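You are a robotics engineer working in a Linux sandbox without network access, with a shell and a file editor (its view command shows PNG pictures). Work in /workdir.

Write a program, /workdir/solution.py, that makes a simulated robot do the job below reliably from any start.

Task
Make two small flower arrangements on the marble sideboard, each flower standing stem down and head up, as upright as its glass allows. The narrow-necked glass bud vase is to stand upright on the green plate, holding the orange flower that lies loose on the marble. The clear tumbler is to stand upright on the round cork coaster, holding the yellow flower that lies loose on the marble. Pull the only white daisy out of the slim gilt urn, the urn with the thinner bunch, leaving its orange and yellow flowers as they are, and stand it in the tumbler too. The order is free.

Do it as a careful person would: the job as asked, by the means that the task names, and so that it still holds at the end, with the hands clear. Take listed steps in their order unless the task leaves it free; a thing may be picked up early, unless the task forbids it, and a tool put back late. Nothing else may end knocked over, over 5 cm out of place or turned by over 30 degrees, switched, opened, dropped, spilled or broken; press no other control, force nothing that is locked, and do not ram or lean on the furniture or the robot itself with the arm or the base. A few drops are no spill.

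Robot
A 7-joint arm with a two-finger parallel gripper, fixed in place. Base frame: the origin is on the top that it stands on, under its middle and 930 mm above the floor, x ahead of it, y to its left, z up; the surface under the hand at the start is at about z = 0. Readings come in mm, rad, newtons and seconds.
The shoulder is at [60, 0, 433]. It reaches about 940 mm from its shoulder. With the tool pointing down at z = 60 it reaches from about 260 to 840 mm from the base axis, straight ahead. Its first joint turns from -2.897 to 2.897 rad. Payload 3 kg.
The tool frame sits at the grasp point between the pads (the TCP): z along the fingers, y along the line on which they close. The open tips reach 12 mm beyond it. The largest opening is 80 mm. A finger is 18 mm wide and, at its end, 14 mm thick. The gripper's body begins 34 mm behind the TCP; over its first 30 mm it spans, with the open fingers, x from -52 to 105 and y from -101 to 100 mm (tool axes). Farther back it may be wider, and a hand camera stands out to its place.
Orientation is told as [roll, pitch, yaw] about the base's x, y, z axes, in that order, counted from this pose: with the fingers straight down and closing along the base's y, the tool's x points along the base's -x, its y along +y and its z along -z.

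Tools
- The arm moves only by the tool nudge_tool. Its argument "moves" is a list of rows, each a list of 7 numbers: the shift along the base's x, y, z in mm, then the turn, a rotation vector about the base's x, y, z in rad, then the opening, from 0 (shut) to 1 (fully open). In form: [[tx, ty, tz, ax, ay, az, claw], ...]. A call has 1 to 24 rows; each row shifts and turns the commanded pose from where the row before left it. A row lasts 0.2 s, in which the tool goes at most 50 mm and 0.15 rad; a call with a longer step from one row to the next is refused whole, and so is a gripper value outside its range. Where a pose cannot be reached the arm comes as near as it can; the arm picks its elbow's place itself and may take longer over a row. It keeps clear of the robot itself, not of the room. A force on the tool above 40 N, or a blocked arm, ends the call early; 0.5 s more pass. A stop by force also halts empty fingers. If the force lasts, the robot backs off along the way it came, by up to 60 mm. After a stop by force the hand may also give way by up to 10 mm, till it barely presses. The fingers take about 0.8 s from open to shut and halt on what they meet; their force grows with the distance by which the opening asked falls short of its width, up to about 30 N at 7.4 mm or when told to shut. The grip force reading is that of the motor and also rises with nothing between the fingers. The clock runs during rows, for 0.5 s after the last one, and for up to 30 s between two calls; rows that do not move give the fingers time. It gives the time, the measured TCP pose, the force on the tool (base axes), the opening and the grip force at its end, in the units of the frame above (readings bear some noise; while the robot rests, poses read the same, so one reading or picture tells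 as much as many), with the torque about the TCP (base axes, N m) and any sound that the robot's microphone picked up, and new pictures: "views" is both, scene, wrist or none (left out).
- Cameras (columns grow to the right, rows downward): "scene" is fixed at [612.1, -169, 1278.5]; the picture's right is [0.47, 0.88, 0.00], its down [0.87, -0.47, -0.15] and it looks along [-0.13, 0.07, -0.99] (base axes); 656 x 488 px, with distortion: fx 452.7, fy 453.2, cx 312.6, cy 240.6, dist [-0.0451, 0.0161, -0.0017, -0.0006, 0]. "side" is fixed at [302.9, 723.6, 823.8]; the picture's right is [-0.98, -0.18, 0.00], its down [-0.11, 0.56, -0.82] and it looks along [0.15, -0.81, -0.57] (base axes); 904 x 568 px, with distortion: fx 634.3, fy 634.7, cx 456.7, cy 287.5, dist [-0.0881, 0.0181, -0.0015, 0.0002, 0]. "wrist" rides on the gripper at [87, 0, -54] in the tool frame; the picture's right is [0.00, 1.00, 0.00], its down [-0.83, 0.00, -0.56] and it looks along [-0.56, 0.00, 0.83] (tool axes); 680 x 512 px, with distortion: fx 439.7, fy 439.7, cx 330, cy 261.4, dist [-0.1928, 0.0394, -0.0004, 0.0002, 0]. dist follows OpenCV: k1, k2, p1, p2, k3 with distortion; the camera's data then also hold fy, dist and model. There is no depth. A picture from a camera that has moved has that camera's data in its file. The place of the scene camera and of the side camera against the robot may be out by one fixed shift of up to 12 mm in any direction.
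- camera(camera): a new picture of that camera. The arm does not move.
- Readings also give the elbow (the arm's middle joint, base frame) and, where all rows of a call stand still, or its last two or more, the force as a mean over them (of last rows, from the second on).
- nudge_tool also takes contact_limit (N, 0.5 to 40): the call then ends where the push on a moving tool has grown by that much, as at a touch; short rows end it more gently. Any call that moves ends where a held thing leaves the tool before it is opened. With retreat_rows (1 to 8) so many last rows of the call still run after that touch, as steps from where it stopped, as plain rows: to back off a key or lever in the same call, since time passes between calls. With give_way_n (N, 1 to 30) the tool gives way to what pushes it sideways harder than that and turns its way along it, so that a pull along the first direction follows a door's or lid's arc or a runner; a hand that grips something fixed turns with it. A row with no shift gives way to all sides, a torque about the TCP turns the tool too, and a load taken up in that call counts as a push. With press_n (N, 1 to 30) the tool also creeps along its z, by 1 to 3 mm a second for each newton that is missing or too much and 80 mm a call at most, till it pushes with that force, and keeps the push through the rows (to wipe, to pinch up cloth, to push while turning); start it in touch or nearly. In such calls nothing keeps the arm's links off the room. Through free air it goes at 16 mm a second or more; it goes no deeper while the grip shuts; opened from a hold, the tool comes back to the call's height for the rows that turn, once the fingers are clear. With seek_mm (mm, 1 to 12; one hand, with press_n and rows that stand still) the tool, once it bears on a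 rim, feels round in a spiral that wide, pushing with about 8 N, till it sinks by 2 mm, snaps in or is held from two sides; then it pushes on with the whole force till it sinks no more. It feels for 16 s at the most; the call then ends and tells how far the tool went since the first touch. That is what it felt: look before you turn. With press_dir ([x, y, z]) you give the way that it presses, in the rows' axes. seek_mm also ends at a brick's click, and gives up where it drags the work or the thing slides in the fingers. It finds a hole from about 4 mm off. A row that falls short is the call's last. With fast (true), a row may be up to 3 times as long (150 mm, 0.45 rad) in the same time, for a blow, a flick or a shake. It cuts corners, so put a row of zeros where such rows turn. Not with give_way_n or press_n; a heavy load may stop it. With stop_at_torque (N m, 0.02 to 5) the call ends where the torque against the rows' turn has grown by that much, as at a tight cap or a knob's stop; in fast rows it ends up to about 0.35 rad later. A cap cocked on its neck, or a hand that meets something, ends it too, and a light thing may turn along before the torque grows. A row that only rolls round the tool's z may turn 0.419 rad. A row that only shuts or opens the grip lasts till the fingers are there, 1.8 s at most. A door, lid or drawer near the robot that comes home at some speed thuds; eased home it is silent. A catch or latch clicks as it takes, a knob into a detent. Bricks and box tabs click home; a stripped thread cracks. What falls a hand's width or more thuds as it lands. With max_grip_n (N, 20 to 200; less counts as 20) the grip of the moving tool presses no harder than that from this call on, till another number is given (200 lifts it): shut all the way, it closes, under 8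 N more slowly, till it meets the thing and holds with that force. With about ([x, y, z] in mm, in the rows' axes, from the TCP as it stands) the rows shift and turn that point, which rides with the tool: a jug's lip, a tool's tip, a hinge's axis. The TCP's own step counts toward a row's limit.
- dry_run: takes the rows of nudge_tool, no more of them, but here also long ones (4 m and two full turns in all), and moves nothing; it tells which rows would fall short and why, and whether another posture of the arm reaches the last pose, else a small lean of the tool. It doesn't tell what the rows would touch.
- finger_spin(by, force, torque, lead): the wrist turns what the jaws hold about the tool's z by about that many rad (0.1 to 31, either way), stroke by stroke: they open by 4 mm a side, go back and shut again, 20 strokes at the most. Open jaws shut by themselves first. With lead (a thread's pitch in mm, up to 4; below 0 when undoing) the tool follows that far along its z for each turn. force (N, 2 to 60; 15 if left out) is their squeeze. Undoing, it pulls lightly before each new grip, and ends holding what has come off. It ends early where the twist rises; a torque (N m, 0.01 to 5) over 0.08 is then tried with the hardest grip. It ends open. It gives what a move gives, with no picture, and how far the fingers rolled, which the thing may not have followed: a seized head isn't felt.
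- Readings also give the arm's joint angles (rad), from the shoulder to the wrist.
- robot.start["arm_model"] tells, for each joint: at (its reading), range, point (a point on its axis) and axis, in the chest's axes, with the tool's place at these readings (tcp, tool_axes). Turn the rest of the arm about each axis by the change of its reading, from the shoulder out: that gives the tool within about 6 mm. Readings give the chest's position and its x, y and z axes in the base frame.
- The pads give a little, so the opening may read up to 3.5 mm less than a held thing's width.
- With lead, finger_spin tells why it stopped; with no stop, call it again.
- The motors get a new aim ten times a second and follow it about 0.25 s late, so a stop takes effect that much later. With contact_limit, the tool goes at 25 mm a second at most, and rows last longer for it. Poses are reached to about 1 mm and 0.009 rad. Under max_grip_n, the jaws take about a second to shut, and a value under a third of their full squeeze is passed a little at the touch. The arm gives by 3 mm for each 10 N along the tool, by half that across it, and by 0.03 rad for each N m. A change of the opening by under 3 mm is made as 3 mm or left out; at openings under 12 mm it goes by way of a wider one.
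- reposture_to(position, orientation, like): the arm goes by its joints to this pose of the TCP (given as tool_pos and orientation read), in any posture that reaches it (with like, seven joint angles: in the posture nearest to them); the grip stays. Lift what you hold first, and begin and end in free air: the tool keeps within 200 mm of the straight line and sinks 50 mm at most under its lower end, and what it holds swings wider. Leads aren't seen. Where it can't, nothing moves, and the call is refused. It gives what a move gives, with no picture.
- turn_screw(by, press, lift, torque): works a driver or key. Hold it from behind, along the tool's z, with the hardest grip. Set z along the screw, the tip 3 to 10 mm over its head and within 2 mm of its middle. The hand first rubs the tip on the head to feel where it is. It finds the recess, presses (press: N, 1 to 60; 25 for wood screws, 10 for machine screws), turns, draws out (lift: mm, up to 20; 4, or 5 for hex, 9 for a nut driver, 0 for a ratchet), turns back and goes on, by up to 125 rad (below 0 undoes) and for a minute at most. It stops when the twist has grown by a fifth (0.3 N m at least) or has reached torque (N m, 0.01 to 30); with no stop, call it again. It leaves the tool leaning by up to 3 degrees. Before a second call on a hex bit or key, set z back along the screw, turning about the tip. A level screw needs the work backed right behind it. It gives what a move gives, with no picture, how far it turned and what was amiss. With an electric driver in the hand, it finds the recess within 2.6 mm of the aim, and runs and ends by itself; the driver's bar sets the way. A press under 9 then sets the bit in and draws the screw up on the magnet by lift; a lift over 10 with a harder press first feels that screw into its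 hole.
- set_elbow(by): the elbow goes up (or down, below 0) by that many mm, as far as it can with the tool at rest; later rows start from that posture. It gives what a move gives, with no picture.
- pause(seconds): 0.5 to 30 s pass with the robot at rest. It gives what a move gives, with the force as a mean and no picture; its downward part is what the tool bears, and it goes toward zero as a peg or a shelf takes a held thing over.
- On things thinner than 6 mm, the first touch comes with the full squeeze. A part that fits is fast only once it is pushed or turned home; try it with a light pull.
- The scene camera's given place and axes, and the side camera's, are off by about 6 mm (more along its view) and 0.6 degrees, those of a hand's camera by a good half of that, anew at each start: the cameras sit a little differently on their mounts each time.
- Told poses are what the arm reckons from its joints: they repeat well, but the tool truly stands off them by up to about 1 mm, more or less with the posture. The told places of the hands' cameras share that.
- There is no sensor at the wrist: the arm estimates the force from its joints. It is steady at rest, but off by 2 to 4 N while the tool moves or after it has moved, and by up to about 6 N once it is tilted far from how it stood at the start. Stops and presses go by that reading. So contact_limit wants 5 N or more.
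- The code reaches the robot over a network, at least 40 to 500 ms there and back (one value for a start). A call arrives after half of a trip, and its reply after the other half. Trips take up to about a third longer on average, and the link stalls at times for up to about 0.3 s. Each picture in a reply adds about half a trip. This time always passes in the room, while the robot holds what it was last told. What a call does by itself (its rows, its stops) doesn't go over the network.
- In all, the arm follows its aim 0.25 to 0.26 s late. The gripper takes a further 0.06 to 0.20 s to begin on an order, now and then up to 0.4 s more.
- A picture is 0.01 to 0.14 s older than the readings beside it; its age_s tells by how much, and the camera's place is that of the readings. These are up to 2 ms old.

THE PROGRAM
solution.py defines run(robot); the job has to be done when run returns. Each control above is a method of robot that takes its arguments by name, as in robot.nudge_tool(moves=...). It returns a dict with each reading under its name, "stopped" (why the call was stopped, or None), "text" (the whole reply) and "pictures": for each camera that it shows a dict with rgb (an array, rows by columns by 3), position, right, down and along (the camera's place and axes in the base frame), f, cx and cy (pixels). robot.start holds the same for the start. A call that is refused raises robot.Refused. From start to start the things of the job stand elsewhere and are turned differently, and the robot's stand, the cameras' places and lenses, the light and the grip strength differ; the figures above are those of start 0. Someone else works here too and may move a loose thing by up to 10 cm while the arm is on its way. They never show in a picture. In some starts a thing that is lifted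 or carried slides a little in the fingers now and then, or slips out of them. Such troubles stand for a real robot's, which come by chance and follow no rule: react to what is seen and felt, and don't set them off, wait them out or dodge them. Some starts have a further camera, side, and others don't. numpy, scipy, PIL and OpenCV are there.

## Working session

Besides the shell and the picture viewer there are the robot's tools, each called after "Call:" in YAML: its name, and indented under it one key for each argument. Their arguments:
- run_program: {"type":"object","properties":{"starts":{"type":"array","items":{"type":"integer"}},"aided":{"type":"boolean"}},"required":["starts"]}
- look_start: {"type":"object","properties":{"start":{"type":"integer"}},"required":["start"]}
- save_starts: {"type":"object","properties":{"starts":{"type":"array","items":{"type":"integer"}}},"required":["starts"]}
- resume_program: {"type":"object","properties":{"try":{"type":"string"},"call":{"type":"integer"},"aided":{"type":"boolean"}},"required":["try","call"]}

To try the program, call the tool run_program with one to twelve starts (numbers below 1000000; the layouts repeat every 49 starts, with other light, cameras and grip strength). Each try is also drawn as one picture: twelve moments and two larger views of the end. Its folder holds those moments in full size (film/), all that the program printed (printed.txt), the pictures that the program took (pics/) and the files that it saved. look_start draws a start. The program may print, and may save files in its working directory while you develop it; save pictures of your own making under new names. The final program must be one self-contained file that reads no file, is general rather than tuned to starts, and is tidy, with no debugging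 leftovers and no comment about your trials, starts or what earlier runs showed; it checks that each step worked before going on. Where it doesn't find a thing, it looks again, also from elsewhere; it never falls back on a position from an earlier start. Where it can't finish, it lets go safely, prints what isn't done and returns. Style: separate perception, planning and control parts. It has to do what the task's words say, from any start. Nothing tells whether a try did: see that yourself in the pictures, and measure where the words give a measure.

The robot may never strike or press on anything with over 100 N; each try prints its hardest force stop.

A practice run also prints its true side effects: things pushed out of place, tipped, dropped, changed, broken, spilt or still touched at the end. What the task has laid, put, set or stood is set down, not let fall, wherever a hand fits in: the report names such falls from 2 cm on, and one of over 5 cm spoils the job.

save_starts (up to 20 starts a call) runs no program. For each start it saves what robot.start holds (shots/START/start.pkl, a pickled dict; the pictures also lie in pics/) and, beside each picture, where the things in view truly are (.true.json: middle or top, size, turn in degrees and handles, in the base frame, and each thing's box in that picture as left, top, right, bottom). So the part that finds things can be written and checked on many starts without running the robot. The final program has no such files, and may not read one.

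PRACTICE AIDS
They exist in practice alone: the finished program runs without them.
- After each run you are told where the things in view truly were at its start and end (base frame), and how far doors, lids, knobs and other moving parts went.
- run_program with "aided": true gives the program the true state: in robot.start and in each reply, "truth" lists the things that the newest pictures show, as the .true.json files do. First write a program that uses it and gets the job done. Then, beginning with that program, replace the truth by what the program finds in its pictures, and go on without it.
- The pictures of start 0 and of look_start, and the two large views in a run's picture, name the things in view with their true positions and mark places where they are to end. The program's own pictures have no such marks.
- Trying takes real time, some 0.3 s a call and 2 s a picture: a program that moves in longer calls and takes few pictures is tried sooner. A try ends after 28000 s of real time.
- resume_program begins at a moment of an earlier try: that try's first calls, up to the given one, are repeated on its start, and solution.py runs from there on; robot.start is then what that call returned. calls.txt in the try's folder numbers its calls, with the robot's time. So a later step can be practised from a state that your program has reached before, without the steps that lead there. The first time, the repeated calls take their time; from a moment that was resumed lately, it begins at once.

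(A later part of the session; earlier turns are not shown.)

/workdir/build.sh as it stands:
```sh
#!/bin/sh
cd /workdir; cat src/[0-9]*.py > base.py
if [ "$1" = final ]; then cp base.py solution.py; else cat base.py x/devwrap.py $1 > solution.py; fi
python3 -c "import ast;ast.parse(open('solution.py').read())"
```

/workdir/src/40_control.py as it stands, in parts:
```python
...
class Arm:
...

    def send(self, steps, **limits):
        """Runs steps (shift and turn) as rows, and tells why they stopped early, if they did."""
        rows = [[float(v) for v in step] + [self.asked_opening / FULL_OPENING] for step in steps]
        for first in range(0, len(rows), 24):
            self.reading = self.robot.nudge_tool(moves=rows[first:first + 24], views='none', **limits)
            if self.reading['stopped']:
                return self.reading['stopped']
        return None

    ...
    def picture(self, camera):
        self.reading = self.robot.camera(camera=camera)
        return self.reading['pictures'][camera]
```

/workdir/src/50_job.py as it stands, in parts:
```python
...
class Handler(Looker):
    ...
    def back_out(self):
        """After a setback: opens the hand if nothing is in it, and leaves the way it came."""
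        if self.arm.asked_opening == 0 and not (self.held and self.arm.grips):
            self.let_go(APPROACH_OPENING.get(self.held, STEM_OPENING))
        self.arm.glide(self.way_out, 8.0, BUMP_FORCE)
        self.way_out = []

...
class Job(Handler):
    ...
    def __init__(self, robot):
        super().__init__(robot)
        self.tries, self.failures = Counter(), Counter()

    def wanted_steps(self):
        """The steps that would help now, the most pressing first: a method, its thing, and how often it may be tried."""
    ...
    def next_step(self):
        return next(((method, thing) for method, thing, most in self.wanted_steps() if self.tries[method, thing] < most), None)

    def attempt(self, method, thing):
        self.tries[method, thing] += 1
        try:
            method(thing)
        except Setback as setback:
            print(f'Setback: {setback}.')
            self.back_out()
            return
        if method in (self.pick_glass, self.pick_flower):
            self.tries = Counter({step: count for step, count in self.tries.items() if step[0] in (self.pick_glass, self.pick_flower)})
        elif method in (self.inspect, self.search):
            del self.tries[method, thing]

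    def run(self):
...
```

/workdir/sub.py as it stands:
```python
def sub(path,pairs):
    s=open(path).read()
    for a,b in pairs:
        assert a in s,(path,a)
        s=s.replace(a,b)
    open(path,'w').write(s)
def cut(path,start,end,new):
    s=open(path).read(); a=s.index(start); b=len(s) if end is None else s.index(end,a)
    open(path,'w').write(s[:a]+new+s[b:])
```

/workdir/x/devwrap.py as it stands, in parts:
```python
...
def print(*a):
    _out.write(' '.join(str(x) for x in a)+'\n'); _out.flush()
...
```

Call:
run_program:
  starts: [1,2,7,10,13,14]
  aided: true

```text
start 1: the program crashed; ended at 11 s after 7 calls; force stops 0; side effects: none; picture: runs/019_start1/film.png
truly, at the start (base frame, mm): spare silk marigold middle [480.0, -16.0, 13.0], turned 180.0 degrees; bud vase top [487.0, -188.0, 12.0], turned 88.0 degrees; bud vase middle [487.0, -188.0, 75.0], turned 88.0 degrees; side plate top [712.0, -17.0, 6.0], turned 103.0 degrees; tumbler middle [902.0, -102.0, 46.0], turned -102.0 degrees; coaster top [691.0, -234.0, 6.0], turned 20.0 degrees; silk daisy middle [238.0, -235.0, 319.0], turned -180.0 degrees; tumbler top [902.0, -102.0, 12.0], turned -102.0 degrees; spare silk marigold middle [360.0, -16.0, 13.0], turned 180.0 degrees; silk marigold middle [323.0, -192.0, 289.0], turned -180.0 degrees; silk marigold middle [250.0, -178.0, 278.0], turned 180.0 degrees; silk marigold middle [343.0, -226.0, 288.0], turned 180.0 degrees; silk marigold middle [276.0, -180.0, 251.0], turned 180.0 degrees; silk marigold middle [350.0, -216.0, 251.0], turned 180.0 degrees; silk marigold middle [223.0, -184.0, 252.0], turned 179.0 degrees; silk marigold middle [353.0, -293.0, 282.0], turned -180.0 degrees
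truly, at the end (base frame, mm): spare silk marigold middle [480.0, -16.0, 13.0], turned 180.0 degrees; bud vase middle [487.0, -188.0, 75.0], turned 88.0 degrees; side plate top [712.0, -17.0, 6.0], turned 103.0 degrees; tumbler middle [902.0, -102.0, 46.0], turned -102.0 degrees; coaster top [691.0, -234.0, 6.0], turned 20.0 degrees; silk daisy middle [238.0, -235.0, 319.0], turned -180.0 degrees; tumbler top [902.0, -102.0, 12.0], turned -102.0 degrees; spare silk marigold middle [360.0, -16.0, 13.0], turned 180.0 degrees; silk marigold middle [195.0, -233.0, 287.0], turned -180.0 degrees; silk marigold middle [192.0, -302.0, 281.0], turned 180.0 degrees; silk marigold middle [218.0, -334.0, 283.0], turned -180.0 degrees; silk marigold middle [277.0, -357.0, 288.0], turned 180.0 degrees; silk marigold middle [323.0, -192.0, 289.0], turned -180.0 degrees; silk marigold middle [250.0, -178.0, 278.0], turned 180.0 degrees; silk marigold middle [343.0, -226.0, 288.0], turned 180.0 degrees; silk marigold middle [331.0, -332.0, 285.0], turned 180.0 degrees
Traceback (most recent call last):
  File "solution.py", line 2359, in run
    finally: print('END t',_t()); pickle.dump(_log,open('log.pkl','wb'))
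                           ~~^^
  File "solution.py", line 2310, in _t
    def _t(): return _J[0].arm.reading['time_s']
                     ~~~~~~~~~~~~~~~~~^^^^^^^^^^
KeyError: 'time_s'

start 2: the program crashed; ended at 11 s after 7 calls; force stops 0; side effects: none; picture: runs/019_start2/film.png
truly, at the start (base frame, mm): spare silk marigold middle [364.0, -315.0, 13.0], turned 135.0 degrees; bud vase top [245.0, -445.0, 12.0], turned 155.0 degrees; bud vase middle [245.0, -445.0, 75.0], turned 155.0 degrees; side plate top [588.0, -462.0, 6.0], turned 44.0 degrees; tumbler middle [509.0, -668.0, 46.0], turned -55.0 degrees; coaster top [366.0, -622.0, 6.0], turned 179.0 degrees; silk daisy middle [38.0, -299.0, 319.0], turned 135.0 degrees; tumbler top [509.0, -668.0, 12.0], turned -55.0 degrees; spare silk marigold middle [279.0, -230.0, 13.0], turned 135.0 degrees
truly, at the end (base frame, mm): spare silk marigold middle [364.0, -315.0, 13.0], turned 135.0 degrees; bud vase top [245.0, -445.0, 12.0], turned 155.0 degrees; bud vase middle [245.0, -445.0, 75.0], turned 155.0 degrees; side plate top [588.0, -462.0, 6.0], turned 44.0 degrees; tumbler middle [509.0, -668.0, 46.0], turned -55.0 degrees; coaster top [366.0, -622.0, 6.0], turned 179.0 degrees; silk daisy middle [38.0, -299.0, 319.0], turned 135.0 degrees; tumbler top [509.0, -668.0, 12.0], turned -55.0 degrees; spare silk marigold middle [279.0, -230.0, 13.0], turned 135.0 degrees; silk marigold middle [128.0, -329.0, 289.0], turned 135.0 degrees; silk marigold middle [118.0, -367.0, 288.0], turned 135.0 degrees; silk marigold middle [87.0, -268.0, 278.0], turned 135.0 degrees; silk marigold middle [9.0, -267.0, 287.0], turned 135.0 degrees; silk marigold middle [78.0, -421.0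, 282.0], turned 135.0 degrees; silk marigold middle [104.0, -287.0, 251.0], turned 135.0 degrees; silk marigold middle [35.0, -434.0, 285.0], turned 135.0 degrees
Traceback (most recent call last):
  File "solution.py", line 2359, in run
    finally: print('END t',_t()); pickle.dump(_log,open('log.pkl','wb'))
                           ~~^^
  File "solution.py", line 2310, in _t
    def _t(): return _J[0].arm.reading['time_s']
                     ~~~~~~~~~~~~~~~~~^^^^^^^^^^
KeyError: 'time_s'

start 7: the program crashed; ended at 6 s after 5 calls; force stops 0; side effects: none; picture: runs/019_start7/film.png
truly, at the start (base frame, mm): spare silk marigold middle [328.0, -351.0, 13.0], turned 135.0 degrees; bud vase top [176.0, -457.0, 12.0], turned 62.0 degrees; bud vase middle [176.0, -457.0, 75.0], turned 62.0 degrees; side plate top [603.0, -508.0, 6.0], turned -127.0 degrees; tumbler middle [503.0, -714.0, 46.0], turned 149.0 degrees; coaster top [331.0, -618.0, 6.0], turned -98.0 degrees; silk daisy middle [3.0, -335.0, 319.0], turned 135.0 degrees; tumbler top [503.0, -714.0, 12.0], turned 149.0 degrees; spare silk marigold middle [243.0, -266.0, 13.0], turned 135.0 degrees; silk marigold middle [92.0, -364.0, 289.0], turned 135.0 degrees; silk marigold middle [83.0, -402.0, 288.0], turned 135.0 degrees; silk marigold middle [51.0, -303.0, 278.0], turned 135.0 degrees; silk marigold middle [43.0, -456.0, 282.0], turned 135.0 degrees; silk marigold middle [95.0, -401.0, 251.0], turned 135.0 degrees; silk marigold middle [69.0, -322.0, 251.0], turned 135.0 degrees; silk marigold middle [65.0, -434.0, 251.0], turned 135.0 degrees
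truly, at the end (base frame, mm): spare silk marigold middle [328.0, -351.0, 13.0], turned 135.0 degrees; bud vase top [176.0, -457.0, 12.0], turned 62.0 degrees; bud vase middle [176.0, -457.0, 75.0], turned 62.0 degrees; side plate top [603.0, -508.0, 6.0], turned -127.0 degrees; tumbler middle [503.0, -714.0, 46.0], turned 149.0 degrees; coaster top [331.0, -618.0, 6.0], turned -98.0 degrees; silk daisy middle [3.0, -335.0, 319.0], turned 135.0 degrees; tumbler top [503.0, -714.0, 12.0], turned 149.0 degrees; spare silk marigold middle [243.0, -266.0, 13.0], turned 135.0 degrees; silk marigold middle [92.0, -364.0, 289.0], turned 135.0 degrees; silk marigold middle [51.0, -303.0, 278.0], turned 135.0 degrees; silk marigold middle [83.0, -402.0, 288.0], turned 135.0 degrees; silk marigold middle [-26.0, -303.0, 287.0], turned 135.0 degrees; silk marigold middle [69.0, -322.0, 251.0], turned 135.0 degrees; silk marigold middle [43.0, -456.0, 282.0], turned 135.0 degrees
Traceback (most recent call last):
  File "solution.py", line 2359, in run
    finally: print('END t',_t()); pickle.dump(_log,open('log.pkl','wb'))
                           ~~^^
  File "solution.py", line 2310, in _t
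    def _t(): return _J[0].arm.reading['time_s']
                     ~~~~~~~~~~~~~~~~~^^^^^^^^^^
KeyError: 'time_s'

start 10: the program crashed; ended at 11 s after 8 calls; force stops 0; side effects: none; picture: runs/019_start10/film.png
truly, at the start (base frame, mm): spare silk marigold middle [328.0, -280.0, 13.0], turned 135.0 degrees; bud vase top [307.0, -413.0, 12.0], turned 149.0 degrees; bud vase middle [307.0, -413.0, 75.0], turned 149.0 degrees; side plate top [549.0, -464.0, 6.0], turned 130.0 degrees; tumbler middle [467.0, -732.0, 46.0], turned -34.0 degrees; coaster top [382.0, -584.0, 6.0], turned 0.0 degrees; silk daisy middle [3.0, -264.0, 319.0], turned 135.0 degrees; tumbler top [467.0, -732.0, 12.0], turned -34.0 degrees; spare silk marigold middle [243.0, -195.0, 13.0], turned 135.0 degrees; silk marigold middle [92.0, -293.0, 289.0], turned 135.0 degrees; silk marigold middle [83.0, -332.0, 288.0], turned 135.0 degrees; silk marigold middle [51.0, -232.0, 278.0], turned 135.0 degrees; silk marigold middle [69.0, -252.0, 251.0], turned 135.0 degrees; silk marigold middle [95.0, -330.0, 251.0], turned 135.0 degrees; silk marigold middle [43.0, -386.0, 282.0], turned 135.0 degrees; silk marigold middle [65.0, -363.0, 251.0], turned 135.0 degrees
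truly, at the end (base frame, mm): spare silk marigold middle [328.0, -280.0, 13.0], turned 135.0 degrees; bud vase top [307.0, -413.0, 12.0], turned 149.0 degrees; bud vase middle [307.0, -413.0, 75.0], turned 149.0 degrees; side plate top [549.0, -464.0, 6.0], turned 130.0 degrees; tumbler middle [467.0, -732.0, 46.0], turned -34.0 degrees; coaster top [382.0, -584.0, 6.0], turned 0.0 degrees; silk daisy middle [3.0, -264.0, 319.0], turned 135.0 degrees; tumbler top [467.0, -732.0, 12.0], turned -34.0 degrees; spare silk marigold middle [243.0, -195.0, 13.0], turned 135.0 degrees; silk marigold middle [92.0, -293.0, 289.0], turned 135.0 degrees; silk marigold middle [83.0, -332.0, 288.0], turned 135.0 degrees; silk marigold middle [51.0, -232.0, 278.0], turned 135.0 degrees; silk marigold middle [43.0, -386.0, 282.0], turned 135.0 degrees; silk marigold middle [-26.0, -232.0, 287.0], turned 135.0 degrees; silk marigold middle [-1.0, -398.0, 285.0], turned 135.0 degrees; silk marigold middle [69.0, -252.0, 251.0], turned 135.0 degrees
Traceback (most recent call last):
  File "solution.py", line 2359, in run
    finally: print('END t',_t()); pickle.dump(_log,open('log.pkl','wb'))
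                           ~~^^
  File "solution.py", line 2310, in _t
    def _t(): return _J[0].arm.reading['time_s']
                     ~~~~~~~~~~~~~~~~~^^^^^^^^^^
KeyError: 'time_s'

start 13: the program crashed; ended at 6 s after 5 calls; force stops 0; side effects: none; picture: runs/019_start13/film.png
truly, at the start (base frame, mm): spare silk marigold middle [380.0, -16.0, 13.0], turned 180.0 degrees; bud vase top [359.0, -216.0, 12.0], turned -118.0 degrees; bud vase middle [359.0, -216.0, 75.0], turned -118.0 degrees; side plate top [620.0, 27.0, 6.0], turned -59.0 degrees; tumbler middle [810.0, -225.0, 46.0], turned -34.0 degrees; coaster top [597.0, -232.0, 6.0], turned 70.0 degrees; silk daisy middle [138.0, -235.0, 319.0], turned -180.0 degrees; tumbler top [810.0, -225.0, 12.0], turned -34.0 degrees; spare silk marigold middle [260.0, -16.0, 13.0], turned 180.0 degrees; silk marigold middle [231.0, -332.0, 285.0], turned 180.0 degrees; silk marigold middle [253.0, -293.0, 282.0], turned -180.0 degrees; silk marigold middle [243.0, -226.0, 288.0], turned 180.0 degrees; silk marigold middle [177.0, -357.0, 288.0], turned 180.0 degrees; silk marigold middle [223.0, -192.0, 289.0], turned -180.0 degrees; silk marigold middle [118.0, -334.0, 283.0], turned -180.0 degrees; silk marigold middle [92.0, -302.0, 281.0], turned 180.0 degrees
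truly, at the end (base frame, mm): spare silk marigold middle [380.0, -16.0, 13.0], turned 180.0 degrees; bud vase top [359.0, -216.0, 12.0], turned -118.0 degrees; bud vase middle [359.0, -216.0, 75.0], turned -118.0 degrees; side plate top [620.0, 27.0, 6.0], turned -59.0 degrees; tumbler middle [810.0, -225.0, 46.0], turned -34.0 degrees; coaster top [597.0, -232.0, 6.0], turned 70.0 degrees; silk daisy middle [138.0, -235.0, 319.0], turned -180.0 degrees; tumbler top [810.0, -225.0, 12.0], turned -34.0 degrees; spare silk marigold middle [260.0, -16.0, 13.0], turned 180.0 degrees; silk marigold middle [223.0, -192.0, 289.0], turned -180.0 degrees; silk marigold middle [243.0, -226.0, 288.0], turned 180.0 degrees; silk marigold middle [95.0, -233.0, 287.0], turned -180.0 degrees; silk marigold middle [177.0, -357.0, 288.0], turned 180.0 degrees; silk marigold middle [231.0, -332.0, 285.0], turned 180.0 degrees; silk marigold middle [253.0, -293.0, 282.0], turned -180.0 degrees; silk marigold middle [118.0, -334.0, 283.0], turned -180.0 degrees
Traceback (most recent call last):
  File "solution.py", line 2359, in run
    finally: print('END t',_t()); pickle.dump(_log,open('log.pkl','wb'))
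                           ~~^^
  File "solution.py", line 2310, in _t
    def _t(): return _J[0].arm.reading['time_s']
                     ~~~~~~~~~~~~~~~~~^^^^^^^^^^
KeyError: 'time_s'

start 14: the program crashed; ended at 7 s after 4 calls; force stops 0; side effects: none; picture: runs/019_start14/film.png
truly, at the start (base frame, mm): spare silk marigold middle [328.0, -351.0, 13.0], turned 135.0 degrees; bud vase top [192.0, -482.0, 12.0], turned 177.0 degrees; bud vase middle [192.0, -482.0, 75.0], turned 177.0 degrees; side plate top [506.0, -438.0, 6.0], turned -109.0 degrees; tumbler middle [559.0, -689.0, 46.0], turned -12.0 degrees; coaster top [378.0, -641.0, 6.0], turned -154.0 degrees; silk daisy middle [3.0, -335.0, 319.0], turned 135.0 degrees; spare silk marigold middle [243.0, -266.0, 13.0], turned 135.0 degrees; silk marigold middle [83.0, -402.0, 288.0], turned 135.0 degrees; silk marigold middle [92.0, -364.0, 289.0], turned 135.0 degrees; silk marigold middle [43.0, -456.0, 282.0], turned 135.0 degrees; silk marigold middle [51.0, -303.0, 278.0], turned 135.0 degrees; silk marigold middle [-1.0, -469.0, 285.0], turned 135.0 degrees; silk marigold middle [95.0, -401.0, 251.0], turned 135.0 degrees; silk marigold middle [65.0, -434.0, 251.0], turned 135.0 degrees; silk marigold middle [69.0, -322.0, 251.0], turned 135.0 degrees
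truly, at the end (base frame, mm): spare silk marigold middle [328.0, -351.0, 13.0], turned 135.0 degrees; bud vase top [192.0, -482.0, 12.0], turned 177.0 degrees; bud vase middle [192.0, -482.0, 75.0], turned 177.0 degrees; side plate top [506.0, -438.0, 6.0], turned -109.0 degrees; tumbler middle [559.0, -689.0, 46.0], turned -12.0 degrees; coaster top [378.0, -641.0, 6.0], turned -154.0 degrees; silk daisy middle [3.0, -335.0, 319.0], turned 135.0 degrees; spare silk marigold middle [243.0, -266.0, 13.0], turned 135.0 degrees; silk marigold middle [92.0, -364.0, 289.0], turned 135.0 degrees; silk marigold middle [51.0, -303.0, 278.0], turned 135.0 degrees; silk marigold middle [83.0, -402.0, 288.0], turned 135.0 degrees; silk marigold middle [-26.0, -303.0, 287.0], turned 135.0 degrees; silk marigold middle [69.0, -322.0, 251.0], turned 135.0 degrees; silk marigold middle [43.0, -456.0, 282.0], turned 135.0 degrees; silk marigold middle [28.0, -287.0, 252.0], turned 134.0 degrees
Traceback (most recent call last):
  File "solution.py", line 2359, in run
    finally: print('END t',_t()); pickle.dump(_log,open('log.pkl','wb'))
                           ~~^^
  File "solution.py", line 2310, in _t
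    def _t(): return _J[0].arm.reading['time_s']
                     ~~~~~~~~~~~~~~~~~^^^^^^^^^^
KeyError: 'time_s'
```

```bash
cd /workdir; python3 - <<'E'
from sub import *
sub('src/40_control.py',[("""        self.reading = self.robot.camera(camera=camera)
""","""        self.send(np.zeros((1, 6)), views=camera)
"""),("def send(self, steps, **limits):","def send(self, steps, views='none', **limits):"),("views='none', **limits)\n            if","views=views, **limits)\n            if")])
sub('src/50_job.py',[("""        self.tries[method, thing] += 1
        try:
            method(thing)
        except Setback as setback:
            print(f'Setback: {setback}.')
            self.back_out()
            return
        if method in (self.pick_glass, self.pick_flower):
            self.tries = Counter({step: count for step, count in self.tries.items() if step[0] in (self.pick_glass, self.pick_flower)})
        elif method in (self.inspect, self.search):
            del self.tries[method, thing]
""","""        \"\"\"Runs a step. Looks that succeed aren't counted, and each new grip has its own tries.\"\"\"
        tries = self.tries_with_grip if self.held else self.tries
        tries[method, thing] += 1
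        try:
            method(thing)
            if method in (self.inspect, self.search):
                del tries[method, thing]
        except Setback as setback:
            print(f'Setback: {setback}.')
            self.back_out()
        if not self.held:
            self.tries_with_grip.clear()
"""),("self.tries, self.failures = Counter(), Counter()","self.tries, self.tries_with_grip = Counter(), Counter()"),
("        return next(((method, thing) for method, thing, most in self.wanted_steps() if self.tries[method, thing] < most), None)","        tries = self.tries + self.tries_with_grip\n        return next(((method, thing) for method, thing, most in self.wanted_steps() if tries[method, thing] < most), None)")])
E
./build.sh; cat runs/019_start1/calls.txt | head
```

```text
1 1.4 s nudge_tool
2 3.7 s reposture_to
3 5.3 s reposture_to
4 6.8 s reposture_to
5 8.4 s reposture_to
6 10.6 s reposture_to
7 10.6 s camera
```

Call:
run_program:
  starts: [1]
  aided: true

```text
start 1: the program ran to its end; ended at 714 s after 418 calls; force stops 1, the hardest at 40 N; side effects: sconce drop was changed; sconce drop was changed; sconce drop is still touched; sconce drop is still touched; picture: runs/020_start1/film.png
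truly, at the start (base frame, mm): spare silk marigold middle [480.0, -16.0, 13.0], turned 180.0 degrees; bud vase top [487.0, -188.0, 12.0], turned 88.0 degrees; bud vase middle [487.0, -188.0, 75.0], turned 88.0 degrees; side plate top [712.0, -17.0, 6.0], turned 103.0 degrees; tumbler middle [902.0, -102.0, 46.0], turned -102.0 degrees; coaster top [691.0, -234.0, 6.0], turned 20.0 degrees; silk daisy middle [238.0, -235.0, 319.0], turned -180.0 degrees; tumbler top [902.0, -102.0, 12.0], turned -102.0 degrees; spare silk marigold middle [360.0, -16.0, 13.0], turned 180.0 degrees; silk marigold middle [323.0, -192.0, 289.0], turned -180.0 degrees; silk marigold middle [250.0, -178.0, 278.0], turned 180.0 degrees; silk marigold middle [343.0, -226.0, 288.0], turned 180.0 degrees; silk marigold middle [276.0, -180.0, 251.0], turned 180.0 degrees; silk marigold middle [350.0, -216.0, 251.0], turned 180.0 degrees; silk marigold middle [223.0, -184.0, 252.0], turned 179.0 degrees; silk marigold middle [353.0, -293.0, 282.0], turned -180.0 degrees
truly, at the end (base frame, mm): spare silk marigold middle [444.0, 5.0, 13.0], turned 90.0 degrees; bud vase top [713.0, -17.0, 18.0], turned 109.0 degrees; bud vase middle [713.0, -17.0, 81.0], turned 109.0 degrees; side plate top [712.0, -17.0, 6.0], turned 103.0 degrees; tumbler middle [694.0, -234.0, 52.0], turned -75.0 degrees; coaster top [691.0, -234.0, 6.0], turned 20.0 degrees; silk daisy middle [238.0, -235.0, 319.0], turned -180.0 degrees; tumbler top [694.0, -234.0, 18.0], turned -75.0 degrees; spare silk marigold middle [593.0, -247.0, 13.0], turned 179.0 degrees; silk marigold middle [195.0, -233.0, 287.0], turned -180.0 degrees; silk marigold middle [192.0, -302.0, 281.0], turned 180.0 degrees; silk marigold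 middle [218.0, -334.0, 283.0], turned -180.0 degrees; silk marigold middle [190.0, -213.0, 252.0], turned -180.0 degrees; silk marigold middle [221.0, -349.0, 251.0], turned -180.0 degrees; silk marigold middle [277.0, -357.0, 288.0], turned 180.0 degrees; silk marigold middle [223.0, -184.0, 252.0], turned 179.0 degrees
truly, parts that move: silver drawer slides from 0 (shut) to 400 (open) mm: 0 at the start, 0 to 0 on the way, 0 at the end; drawer key turns from 0 (shut) to 90 (open) degrees: -0 at the start, -0 to -0 on the way, -0 at the end; silver drawer ring turns from 0 (shut) to 120 (open) degrees: 0 at the start, 0 to 0 on the way, 0 at the end
```

```bash
cd /workdir; cut -c1-200 runs/020_start1/dev.txt
```

```text
search  t 0 cpu 0 mount [0. 0. 0. 0. 0. 0.]
   [0 surveys<search] t 11 open 80.0
   [1 surveys<search] t 12 open 80.0
   [2 surveys<search] t 14 open 80.0
   [3 surveys<search] t 23 open 80.0
      spot green plate False [713.8 -13.4   0. ] err [1.8 3.6]
      spot green plate True [714.5 -19.6   0. ] err [ 2.5 -2.6]
      spot cork coaster True [ 694.2 -236.     0. ] err [ 3.2 -2. ]
      spot cork coaster False [ 694.2 -236.     0. ] err [ 3.2 -2. ]
      spot bud vase False [ 488.5 -189.7    0. ] err [ 1.5 -1.7]
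      spot bud vase False [ 488.5 -189.7    0. ] err [ 1.5 -1.7]
      spot tumbler False [ 905.4 -104.2    0. ] err [ 3.4 -2.2]
      spot tumbler False [ 905.4 -104.2    0. ] err [ 3.4 -2.2]
      match white daisy slim urn 4 -0.05 0.61 tilt 0.9 tip [-7.9 10.2  0. ] true tilt 1 off [ 25.  -16.4 -20.5]
      match yellow flower tumbler 4 0.24 0.00 tilt 36.6 tip [29.8  8.6  0. ] 
      match orange flower bud vase 4 0.11 0.00 tilt 13.2 tip [ 20.5 -12.5   0. ] 
      match orange flower None 4 0.72 0.60 tilt 84.8 tip [ 360.1 -130.7    2.5] true tilt 85 off [ 1.6 -0.7 -0.2]
      match yellow flower None 4 0.64 0.68 tilt 84.8 tip [ 481.8 -130.8    2.5] true tilt 85 off [ 1.8 -0.7 -0.2]
pick_glass bud vase t 23 cpu 7 mount [ 0.5  1.7  0.7 -0.3  0.1 -0.2]
   [4 look<locate] t 35 open 63.9
      spot green plate True [713.4 -19.4   0. ] err [ 1.4 -2.4]
   [5 look<locate] t 38 open 63.9
      spot bud vase True [ 488.2 -187.2    0. ] err [1.2 0.8]
   [6 look<locate] t 43 open 63.9
      spot bud vase True [ 487.6 -187.8    0. ] err [0.6 0.2]
   [7 pick_glass] t 47 open 63.9
      spot bud vase True [ 487.7 -187.5    0. ] err [0.7 0.5]
   [8 pick_glass] t 50 open 63.9
      spot bud vase True [ 487.7 -187.4    0. ] err [0.7 0.6]
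place_glass bud vase t 55 cpu 7 mount [-2.8 -0.   3.3 -0.2  0.2 -0.2]
   [9 place_glass] t 60 open 23.9
      true in hand [-37.5  -0.2  54.3] tilt 1
      lies_still True
      touch 23.6 stopped in row 13: the force on the tool changed by as much as was asked; the commanded pose now lies on the row's line, as far along as the tool got
   [10 lower_glass<place_glass] t 67 open 63.5
      spot bud vase True [712.6 -16.2   6. ] err [0.6 0.8]
pick_glass tumbler t 67 cpu 8 mount [-2.8 -0.   3.3 -0.2  0.2 -0.2]
   [11 look<locate] t 72 open 35.6
      spot cork coaster True [ 692.  -234.1    0. ] err [ 1.  -0.1]
   [12 look<locate] t 74 open 35.6
      spot tumbler True [ 902.2 -101.9    0. ] err [0.2 0.1]
   [13 pick_glass] t 84 open 35.6
      spot tumbler True [ 902.4 -102.     0. ] err [ 0.4 -0. ]
   [14 pick_glass] t 87 open 35.6
      spot tumbler True [ 902.3 -102.1    0. ] err [ 0.3 -0.1]
place_glass tumbler t 92 cpu 9 mount [-2.9 -0.1  4.1 -0.3  0.2 -0.3]
   [15 place_glass] t 96 open 5.0
      true in hand [-14.   35.   36.3] tilt 0
      lies_still True
      touch 14.5 stopped in row 16: the force on the tool changed by as much as was asked; the commanded pose now lies on the row's line, as far along as the tool got
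   [16 lower_glass<place_glass] t 105 open 36.0
      spot tumbler True [ 694.3 -233.2    6. ] err [ 0.3 -0.2]
inspect tumbler t 105 cpu 9 mount [-2.9 -0.1  4.1 -0.3  0.2 -0.3]
   [17 look<locate] t 110 open 36.0
      spot tumbler True [ 694.2 -233.2    6. ] err [ 0.2 -0.2]
   [18 look<locate] t 116 open 36.0
      spot tumbler True [ 694.3 -233.2    6. ] err [ 0.3 -0.2]
      spot cork coaster True [ 691.7 -234.1    0. ] err [ 0.7 -0.1]
      spot cork coaster True [ 691.8 -234.2    0. ] err [ 0.8 -0.2]
pick_flower yellow flower t 116 cpu 9 mount [-2.8 -0.   4.4 -0.3  0.2 -0.3]
   [19 look<study] t 123 open 32.2
      match yellow flower None 1 0.95 0.69 tilt 84.8 tip [ 360.4 -129.9    2.5] true tilt 85 off [ 0.7  0.1 -0.2]
      begin a place to look from cost 2.6 posture off 0.01
   [20 look<study] t 128 open 32.2
      match yellow flower None 2 0.92 0.79 tilt 84.8 tip [ 360.6 -130.1    2.5] true tilt 85 off [ 0.7 -0.1 -0.2]
   [21 pick_flower] t 134 open 32.2
      shows_flower True
      match yellow flower None 3 0.89 0.83 tilt 84.8 tip [ 360.6 -130.1    2.5] true tilt 85 off [ 0.6 -0.1 -0.2]
   [22 pick_flower] t 141 open 1.6
insert_flower yellow flower t 144 cpu 11 mount [-2.8 -0.   4.4 -0.3  0.2 -0.3]
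   [23 follow_flower<insert_flower] t 145 open 1.2
      track [ 0.  -0.1 -0.   0.  -0.8] 0.63 tilt 84.4 true tilt 84 off [-0.   0.3  0.2]
   [24 look<locate] t 153 open 1.6
      spot tumbler False [ 694.3 -233.2    6. ] err [ 0.3 -0.2]
   [25 look<locate] t 164 open 1.6
      spot tumbler False [ 694.3 -233.2    6. ] err [ 0.3 -0.2]
   [26 look<locate] t 171 open 1.2
      spot tumbler False [ 694.3 -233.2    6. ] err [ 0.3 -0.2]
Setback: the tumbler is not where it was.
lay_flower_down yellow flower t 171 cpu 12 mount [-2.8 -0.   4.4 -0.3  0.2 -0.3]
      touch 46.3 stopped in row 13: the force on the tool changed by as much as was asked; the commanded pose now lies on the row's line, as far along as the tool got
search  t 183 cpu 13 mount [-2.8 -0.   4.4 -0.3  0.2 -0.3]
   [27 surveys<search] t 190 open 32.5
   [28 surveys<search] t 191 open 32.5
   [29 surveys<search] t 193 open 32.5
   [30 surveys<search] t 201 open 32.5
      spot tumbler True [ 694.7 -233.6    6. ] err [0.7 0.4]
      spot tumbler False [ 694.7 -233.6    6. ] err [0.7 0.4]
inspect tumbler t 201 cpu 14 mount [-2.9 -0.1  4.5 -0.3  0.2 -0.3]
   [31 look<locate] t 207 open 32.5
      spot tumbler True [ 694.5 -233.3    6. ] err [0.5 0.7]
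   [32 look<locate] t 213 open 32.5
      spot tumbler True [ 694.5 -233.1    6. ] err [0.5 0.9]
      spot cork coaster True [ 691.8 -234.     0. ] err [0.8 0. ]
      spot cork coaster True [ 691.9 -233.9    0. ] err [0.9 0.1]
pick_flower yellow flower t 213 cpu 14 mount [-2.9 -0.   4.6 -0.3  0.2 -0.3]
   [33 look<study] t 215 open 32.5
      match yellow flower None 1 0.89 0.62 tilt 84.8 tip [ 599.2 -360.9    2.5] true tilt 85 off [ 1.  -0.  -0.2]
      begin a place to look from cost 2.7 posture off 0.01
   [34 look<study] t 222 open 32.5
      match yellow flower None 2 0.89 0.75 tilt 84.8 tip [ 599.2 -360.7    2.5] true tilt 85 off [ 0.9  0.2 -0.2]
      begin take the yellow flower cost 5.3 posture off 0.07
   [35 pick_flower] t 230 open 32.5
      shows_flower True
      match yellow flower None 3 0.83 0.83 tilt 84.8 tip [ 599.1 -361.2    2.5] true tilt 85 off [ 0.9 -0.3 -0.2]
Setback: a move ended early (stopped in row 15: the force on the tool changed by as much as was asked; the commanded pose now lies on the row's line, as far along as the tool got).
pick_flower yellow flower t 238 cpu 16 mount [-2.9 -0.   4.6 -0.3  0.2 -0.3]
   [36 look<study] t 247 open 32.5
      match yellow flower None 1 0.92 0.63 tilt 84.8 tip [ 599.4 -360.9    2.5] true tilt 85 off [ 1.2 -0.  -0.2]
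      begin take the yellow flower cost 5.2 posture off 0.04
   [37 pick_flower] t 255 open 32.5
      shows_flower True
      match yellow flower None 2 0.76 0.78 tilt 84.8 tip [ 599.3 -361.     2.5] true tilt 85 off [ 0.9 -0.1 -0.2]
Setback: a move ended early (stopped in row 16: the force on the tool changed by as much as was asked; the commanded pose now lies on the row's line, as far along as the tool got).
pick_flower yellow flower t 263 cpu 17 mount [-2.9 -0.   4.6 -0.3  0.2 -0.3]
   [38 look<study] t 269 open 32.5
      match yellow flower None 1 0.92 0.66 tilt 84.8 tip [ 599.3 -360.6    2.5] true tilt 85 off [ 1.1  0.3 -0.2]
      begin a place to look from cost 2.5 posture off 0.01
   [39 look<study] t 275 open 32.5
      match yellow flower None 2 0.89 0.78 tilt 84.8 tip [ 599.2 -360.7    2.5] true tilt 85 off [ 0.8  0.2 -0.2]
      begin take the yellow flower cost 5.1 posture off 0.04
   [40 pick_flower] t 281 open 32.5
      shows_flower True
      match yellow flower None 3 0.81 0.83 tilt 84.8 tip [ 599.1 -361.4    2.5] true tilt 85 off [ 0.8 -0.5 -0.2]
Setback: a move ended early (stopped in row 16: the force on the tool changed by as much as was asked; the commanded pose now lies on the row's line, as far along as the tool got).
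pick_flower yellow flower t 289 cpu 19 mount [-2.9 -0.   4.6 -0.3  0.2 -0.3]
   [41 look<study] t 296 open 32.5
      match yellow flower None 1 0.92 0.63 tilt 84.8 tip [ 599.3 -360.7    2.5] true tilt 85 off [ 1.1  0.2 -0.2]
      begin take the yellow flower cost 5.1 posture off 0.05
   [42 pick_flower] t 302 open 32.5
      shows_flower True
      match yellow flower None 2 0.77 0.78 tilt 84.8 tip [ 599.2 -361.1    2.5] true tilt 85 off [ 0.9 -0.2 -0.2]
Setback: a move ended early (stopped in row 16: the force on the tool changed by as much as was asked; the commanded pose now lies on the row's line, as far along as the tool got).
pick_flower white daisy t 310 cpu 20 mount [-2.9 -0.   4.6 -0.3  0.2 -0.3]
   [43 look<study] t 318 open 32.5
   [44 look<study] t 323 open 32.5
      match white daisy slim urn 2 0.76 0.88 tilt 0.9 tip [-10.7   7.5   0. ] true tilt 1 off [ 22.4 -18.8 -20.5]
   [45 pick_flower] t 329 open 32.5
      shows_flower False
Setback: the white daisy has moved.
pick_flower white daisy t 329 cpu 21 mount [-2.9 -0.   4.6 -0.3  0.2 -0.3]
   [46 look<study] t 334 open 32.5
   [47 look<study] t 342 open 32.5
      match white daisy slim urn 2 0.43 0.92 tilt 0.9 tip [-13.2   6.2   0. ] true tilt 1 off [ 19.9 -20.  -20.5]
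   [48 pick_flower] t 350 open 32.5
      shows_flower False
Setback: the white daisy has moved.
pick_flower white daisy t 350 cpu 22 mount [-2.9 -0.   4.6 -0.3  0.2 -0.3]
   [49 look<study] t 355 open 32.5
   [50 look<study] t 361 open 32.5
      match white daisy slim urn 2 0.63 0.85 tilt 0.9 tip [-12.8   6.5   0. ] true tilt 1 off [ 20.3 -19.8 -20.5]
   [51 pick_flower] t 369 open 32.5
      shows_flower False
Setback: the white daisy has moved.
pick_flower white daisy t 369 cpu 23 mount [-2.9 -0.   4.6 -0.3  0.2 -0.3]
   [52 look<study] t 373 open 32.5
   [53 look<study] t 379 open 32.5
      match white daisy slim urn 2 0.63 0.85 tilt 0.9 tip [-12.5   6.6   0. ] true tilt 1 off [ 20.6 -19.7 -20.5]
   [54 pick_flower] t 386 open 32.5
      shows_flower False
Setback: the white daisy has moved.
pick_flower white daisy t 386 cpu 24 mount [-2.9 -0.   4.6 -0.3  0.2 -0.3]
   [55 look<study] t 390 open 32.5
   [56 look<study] t 396 open 32.5
      match white daisy slim urn 2 0.62 0.89 tilt 0.9 tip [-12.4   6.6   0. ] true tilt 1 off [ 20.7 -19.7 -20.5]
   [57 pick_flower] t 405 open 32.5
      shows_flower False
Setback: the white daisy has moved.
inspect bud vase t 405 cpu 25 mount [-2.9 -0.   4.6 -0.3  0.2 -0.3]
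   [58 look<locate] t 410 open 32.5
      spot bud vase True [712.7 -16.3   6. ] err [0.7 0.7]
   [59 look<locate] t 416 open 32.5
      spot bud vase True [712.7 -16.4   6. ] err [0.7 0.6]
      spot green plate True [712.6 -17.2   0. ] err [ 0.6 -0.2]
      spot green plate True [712.7 -17.1   0. ] err [ 0.7 -0.1]
pick_flower orange flower t 416 cpu 25 mount [-2.9 -0.   4.4 -0.3  0.2 -0.3]
   [60 look<study] t 420 open 32.5
      match orange flower None 1 0.96 0.71 tilt 84.8 tip [ 480.6 -130.4    2.5] true tilt 85 off [ 0.6 -0.3 -0.2]
   [61 pick_flower] t 425 open 32.5
      shows_flower True
      match orange flower None 2 0.90 0.83 tilt 84.8 tip [ 480.7 -130.4    2.5] true tilt 85 off [ 0.5 -0.3 -0.2]
   [62 pick_flower] t 432 open 1.6
insert_flower orange flower t 435 cpu 26 mount [-2.9 -0.   4.4 -0.3  0.2 -0.3]
   [63 follow_flower<insert_flower] t 436 open 1.2
      track [0. 0. 0. 0. 0.] 0.66 tilt 84.8 true tilt 85 off [-0.7 -0.7 -0. ]
   [64 look<locate] t 440 open 1.6
      spot bud vase False [712.7 -16.4   6. ] err [0.7 0.6]
   [65 look<locate] t 446 open 1.2
      spot bud vase False [712.7 -16.4   6. ] err [0.7 0.6]
   [66 look<locate] t 450 open 1.2
      spot bud vase False [712.7 -16.4   6. ] err [0.7 0.6]
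Setback: the bud vase is not where it was.
lay_flower_down orange flower t 450 cpu 27 mount [-2.9 -0.   4.4 -0.3  0.2 -0.3]
      touch 2.7 stopped in row 6: the force on the tool changed by as much as was asked; the commanded pose now lies on the row's line, as far along as the tool got
search  t 468 cpu 28 mount [-2.9 -0.   4.4 -0.3  0.2 -0.3]
   [67 surveys<search] t 478 open 32.5
   [68 surveys<search] t 479 open 32.5
   [69 surveys<search] t 481 open 32.5
   [70 surveys<search] t 489 open 32.5
      spot bud vase False [712.8 -16.6   6. ] err [-0.2  0.4]
      spot bud vase True [712.5 -17.    6. ] err [-0.5  0. ]
inspect tumbler t 489 cpu 28 mount [-2.9 -0.   4.4 -0.3  0.2 -0.3]
   [71 look<locate] t 495 open 32.5
      spot tumbler True [ 694.3 -233.2    6. ] err [0.3 0.8]
   [72 look<locate] t 500 open 32.5
      spot tumbler True [ 694.3 -233.2    6. ] err [0.3 0.8]
      spot cork coaster True [ 691.6 -233.7    0. ] err [0.6 0.3]
      spot cork coaster True [ 691.5 -234.1    0. ] err [ 0.5 -0.1]
inspect bud vase t 500 cpu 29 mount [-2.9 -0.1  4.4 -0.3  0.2 -0.3]
   [73 look<locate] t 504 open 32.5
      spot bud vase True [713.7 -16.6   6. ] err [0.7 0.4]
   [74 look<locate] t 509 open 32.5
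      spot bud vase True [713.6 -16.6   6. ] err [0.6 0.4]
      spot green plate True [712.9 -17.1   0. ] err [ 0.9 -0.1]
      spot green plate True [712.8 -17.2   0. ] err [ 0.8 -0.2]
pick_flower orange flower t 509 cpu 29 mount [-2.9 -0.1  4.2 -0.3  0.2 -0.4]
   [75 look<study] t 515 open 32.5
      match orange flower None 1 0.97 0.73 tilt 84.8 tip [331.2   5.6   2.5] true tilt 85 off [ 0.3 -0.4 -0.2]
   [76 pick_flower] t 522 open 32.5
      shows_flower True
      match orange flower None 2 0.92 0.84 tilt 84.8 tip [331.3   5.5   2.5] true tilt 85 off [ 0.3 -0.4 -0.2]
   [77 pick_flower] t 529 open 1.2
insert_flower orange flower t 532 cpu 30 mount [-2.9 -0.1  4.2 -0.3  0.2 -0.4]
   [78 follow_flower<insert_flower] t 533 open 1.2
      track [ 0.  -0.1 -0.1  0.  -2.7] 0.61 tilt 85.0 true tilt 85 off [0.9 0.6 0.2]
   [79 look<locate] t 537 open 1.2
      spot bud vase False [713.6 -16.6   6. ] err [0.6 0.4]
   [80 look<locate] t 542 open 1.6
      spot bud vase False [713.6 -16.6   6. ] err [0.6 0.4]
   [81 look<locate] t 548 open 1.2
      spot bud vase False [713.6 -16.6   6. ] err [0.6 0.4]
Setback: the bud vase is not where it was.
lay_flower_down orange flower t 548 cpu 31 mount [-2.9 -0.1  4.2 -0.3  0.2 -0.4]
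      touch 3.0 stopped in row 6: the force on the tool changed by as much as was asked; the commanded pose now lies on the row's line, as far along as the tool got
search  t 565 cpu 31 mount [-2.9 -0.1  4.2 -0.3  0.2 -0.4]
   [82 surveys<search] t 578 open 32.5
   [83 surveys<search] t 578 open 32.5
   [84 surveys<search] t 580 open 32.5
   [85 surveys<search] t 589 open 32.5
      spot bud vase False [713.6 -16.2   6. ] err [0.6 0.8]
      spot bud vase True [713.1 -16.8   6. ] err [0.1 0.2]
inspect tumbler t 589 cpu 32 mount [-2.9 -0.1  4.3 -0.3  0.2 -0.4]
   [86 look<locate] t 595 open 32.5
      spot tumbler True [ 694.4 -233.2    6. ] err [0.4 0.8]
   [87 look<locate] t 601 open 32.5
      spot tumbler True [ 694.4 -233.1    6. ] err [0.4 0.9]
      spot cork coaster True [ 691.6 -233.8    0. ] err [0.6 0.2]
      spot cork coaster True [ 691.7 -234.     0. ] err [ 0.7 -0. ]
inspect bud vase t 601 cpu 33 mount [-2.9 -0.1  4.3 -0.3  0.2 -0.4]
   [88 look<locate] t 604 open 32.5
      spot bud vase True [713.4 -16.5   6. ] err [0.4 0.5]
   [89 look<locate] t 610 open 32.5
      spot bud vase True [713.4 -16.5   6. ] err [0.4 0.5]
      spot green plate True [712.8 -17.1   0. ] err [ 0.8 -0.1]
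      spot green plate True [712.7 -17.1   0. ] err [ 0.7 -0.1]
pick_flower orange flower t 610 cpu 33 mount [-3.  -0.1  4.4 -0.3  0.2 -0.4]
   [90 look<study] t 616 open 32.5
      match orange flower None 1 0.96 0.73 tilt 84.8 tip [330.4   4.7   2.5] true tilt 85 off [ 0.4  0.  -0.2]
   [91 pick_flower] t 623 open 32.5
      shows_flower True
      match orange flower None 2 0.92 0.84 tilt 84.8 tip [330.4   4.3   2.5] true tilt 85 off [ 0.4 -0.  -0.2]
   [92 pick_flower] t 630 open 1.2
insert_flower orange flower t 633 cpu 34 mount [-3.  -0.1  4.4 -0.3  0.2 -0.4]
   [93 follow_flower<insert_flower] t 634 open 1.2
      track [ 0.  -0.1 -0.1  0.  -2.7] 0.62 tilt 84.4 true tilt 84 off [0.6 0.4 0.4]
   [94 look<locate] t 639 open 1.2
      spot bud vase False [713.4 -16.5   6. ] err [0.4 0.5]
   [95 look<locate] t 645 open 1.6
      spot bud vase False [713.4 -16.5   6. ] err [0.4 0.5]
   [96 look<locate] t 652 open 1.6
      spot bud vase False [713.4 -16.5   6. ] err [0.4 0.5]
Setback: the bud vase is not where it was.
lay_flower_down orange flower t 652 cpu 35 mount [-3.  -0.1  4.4 -0.3  0.2 -0.4]
      touch None None
search  t 668 cpu 35 mount [-3.  -0.1  4.4 -0.3  0.2 -0.4]
   [97 surveys<search] t 679 open 32.2
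   [98 surveys<search] t 680 open 32.2
   [99 surveys<search] t 682 open 32.2
   [100 surveys<search] t 690 open 32.2
   [101 look<surveys] t 693 open 32.2
      begin a place to look from cost 3.0 posture off 0.03
   [102 look<surveys] t 704 open 32.2
Setback: a move ended early (the arm was blocked; the commanded pose is now the measured one).
search  t 706 cpu 38 mount [-3.  -0.1  4.4 -0.3  0.2 -0.4]
Setback: a move ended early (the arm was blocked (forearm on something outside); the commanded pose is now the measured one).
inspect tumbler t 709 cpu 38 mount [-3.  -0.1  4.4 -0.3  0.2 -0.4]
Setback: a move ended early (the force on the tool passed its limit at 40 N (the readings are from after the stop); the commanded pose is now the measured one).
inspect tumbler t 710 cpu 38 mount [-3.  -0.1  4.4 -0.3  0.2 -0.4]
Setback: a move ended early (the arm was blocked (forearm on something outside); the commanded pose is now the measured one).
go_to_lookout  t 713 cpu 38 mount [-3.  -0.1  4.4 -0.3  0.2 -0.4]
Setback: a move ended early (the arm was blocked (forearm on something outside); the commanded pose is now the measured one).
Not done: the bud vase does not stand upright on the green plate; the yellow flower does not stand upright in the tumbler; the white daisy does not stand upright in the tumbler; the orange flower does
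END t 713.6
```

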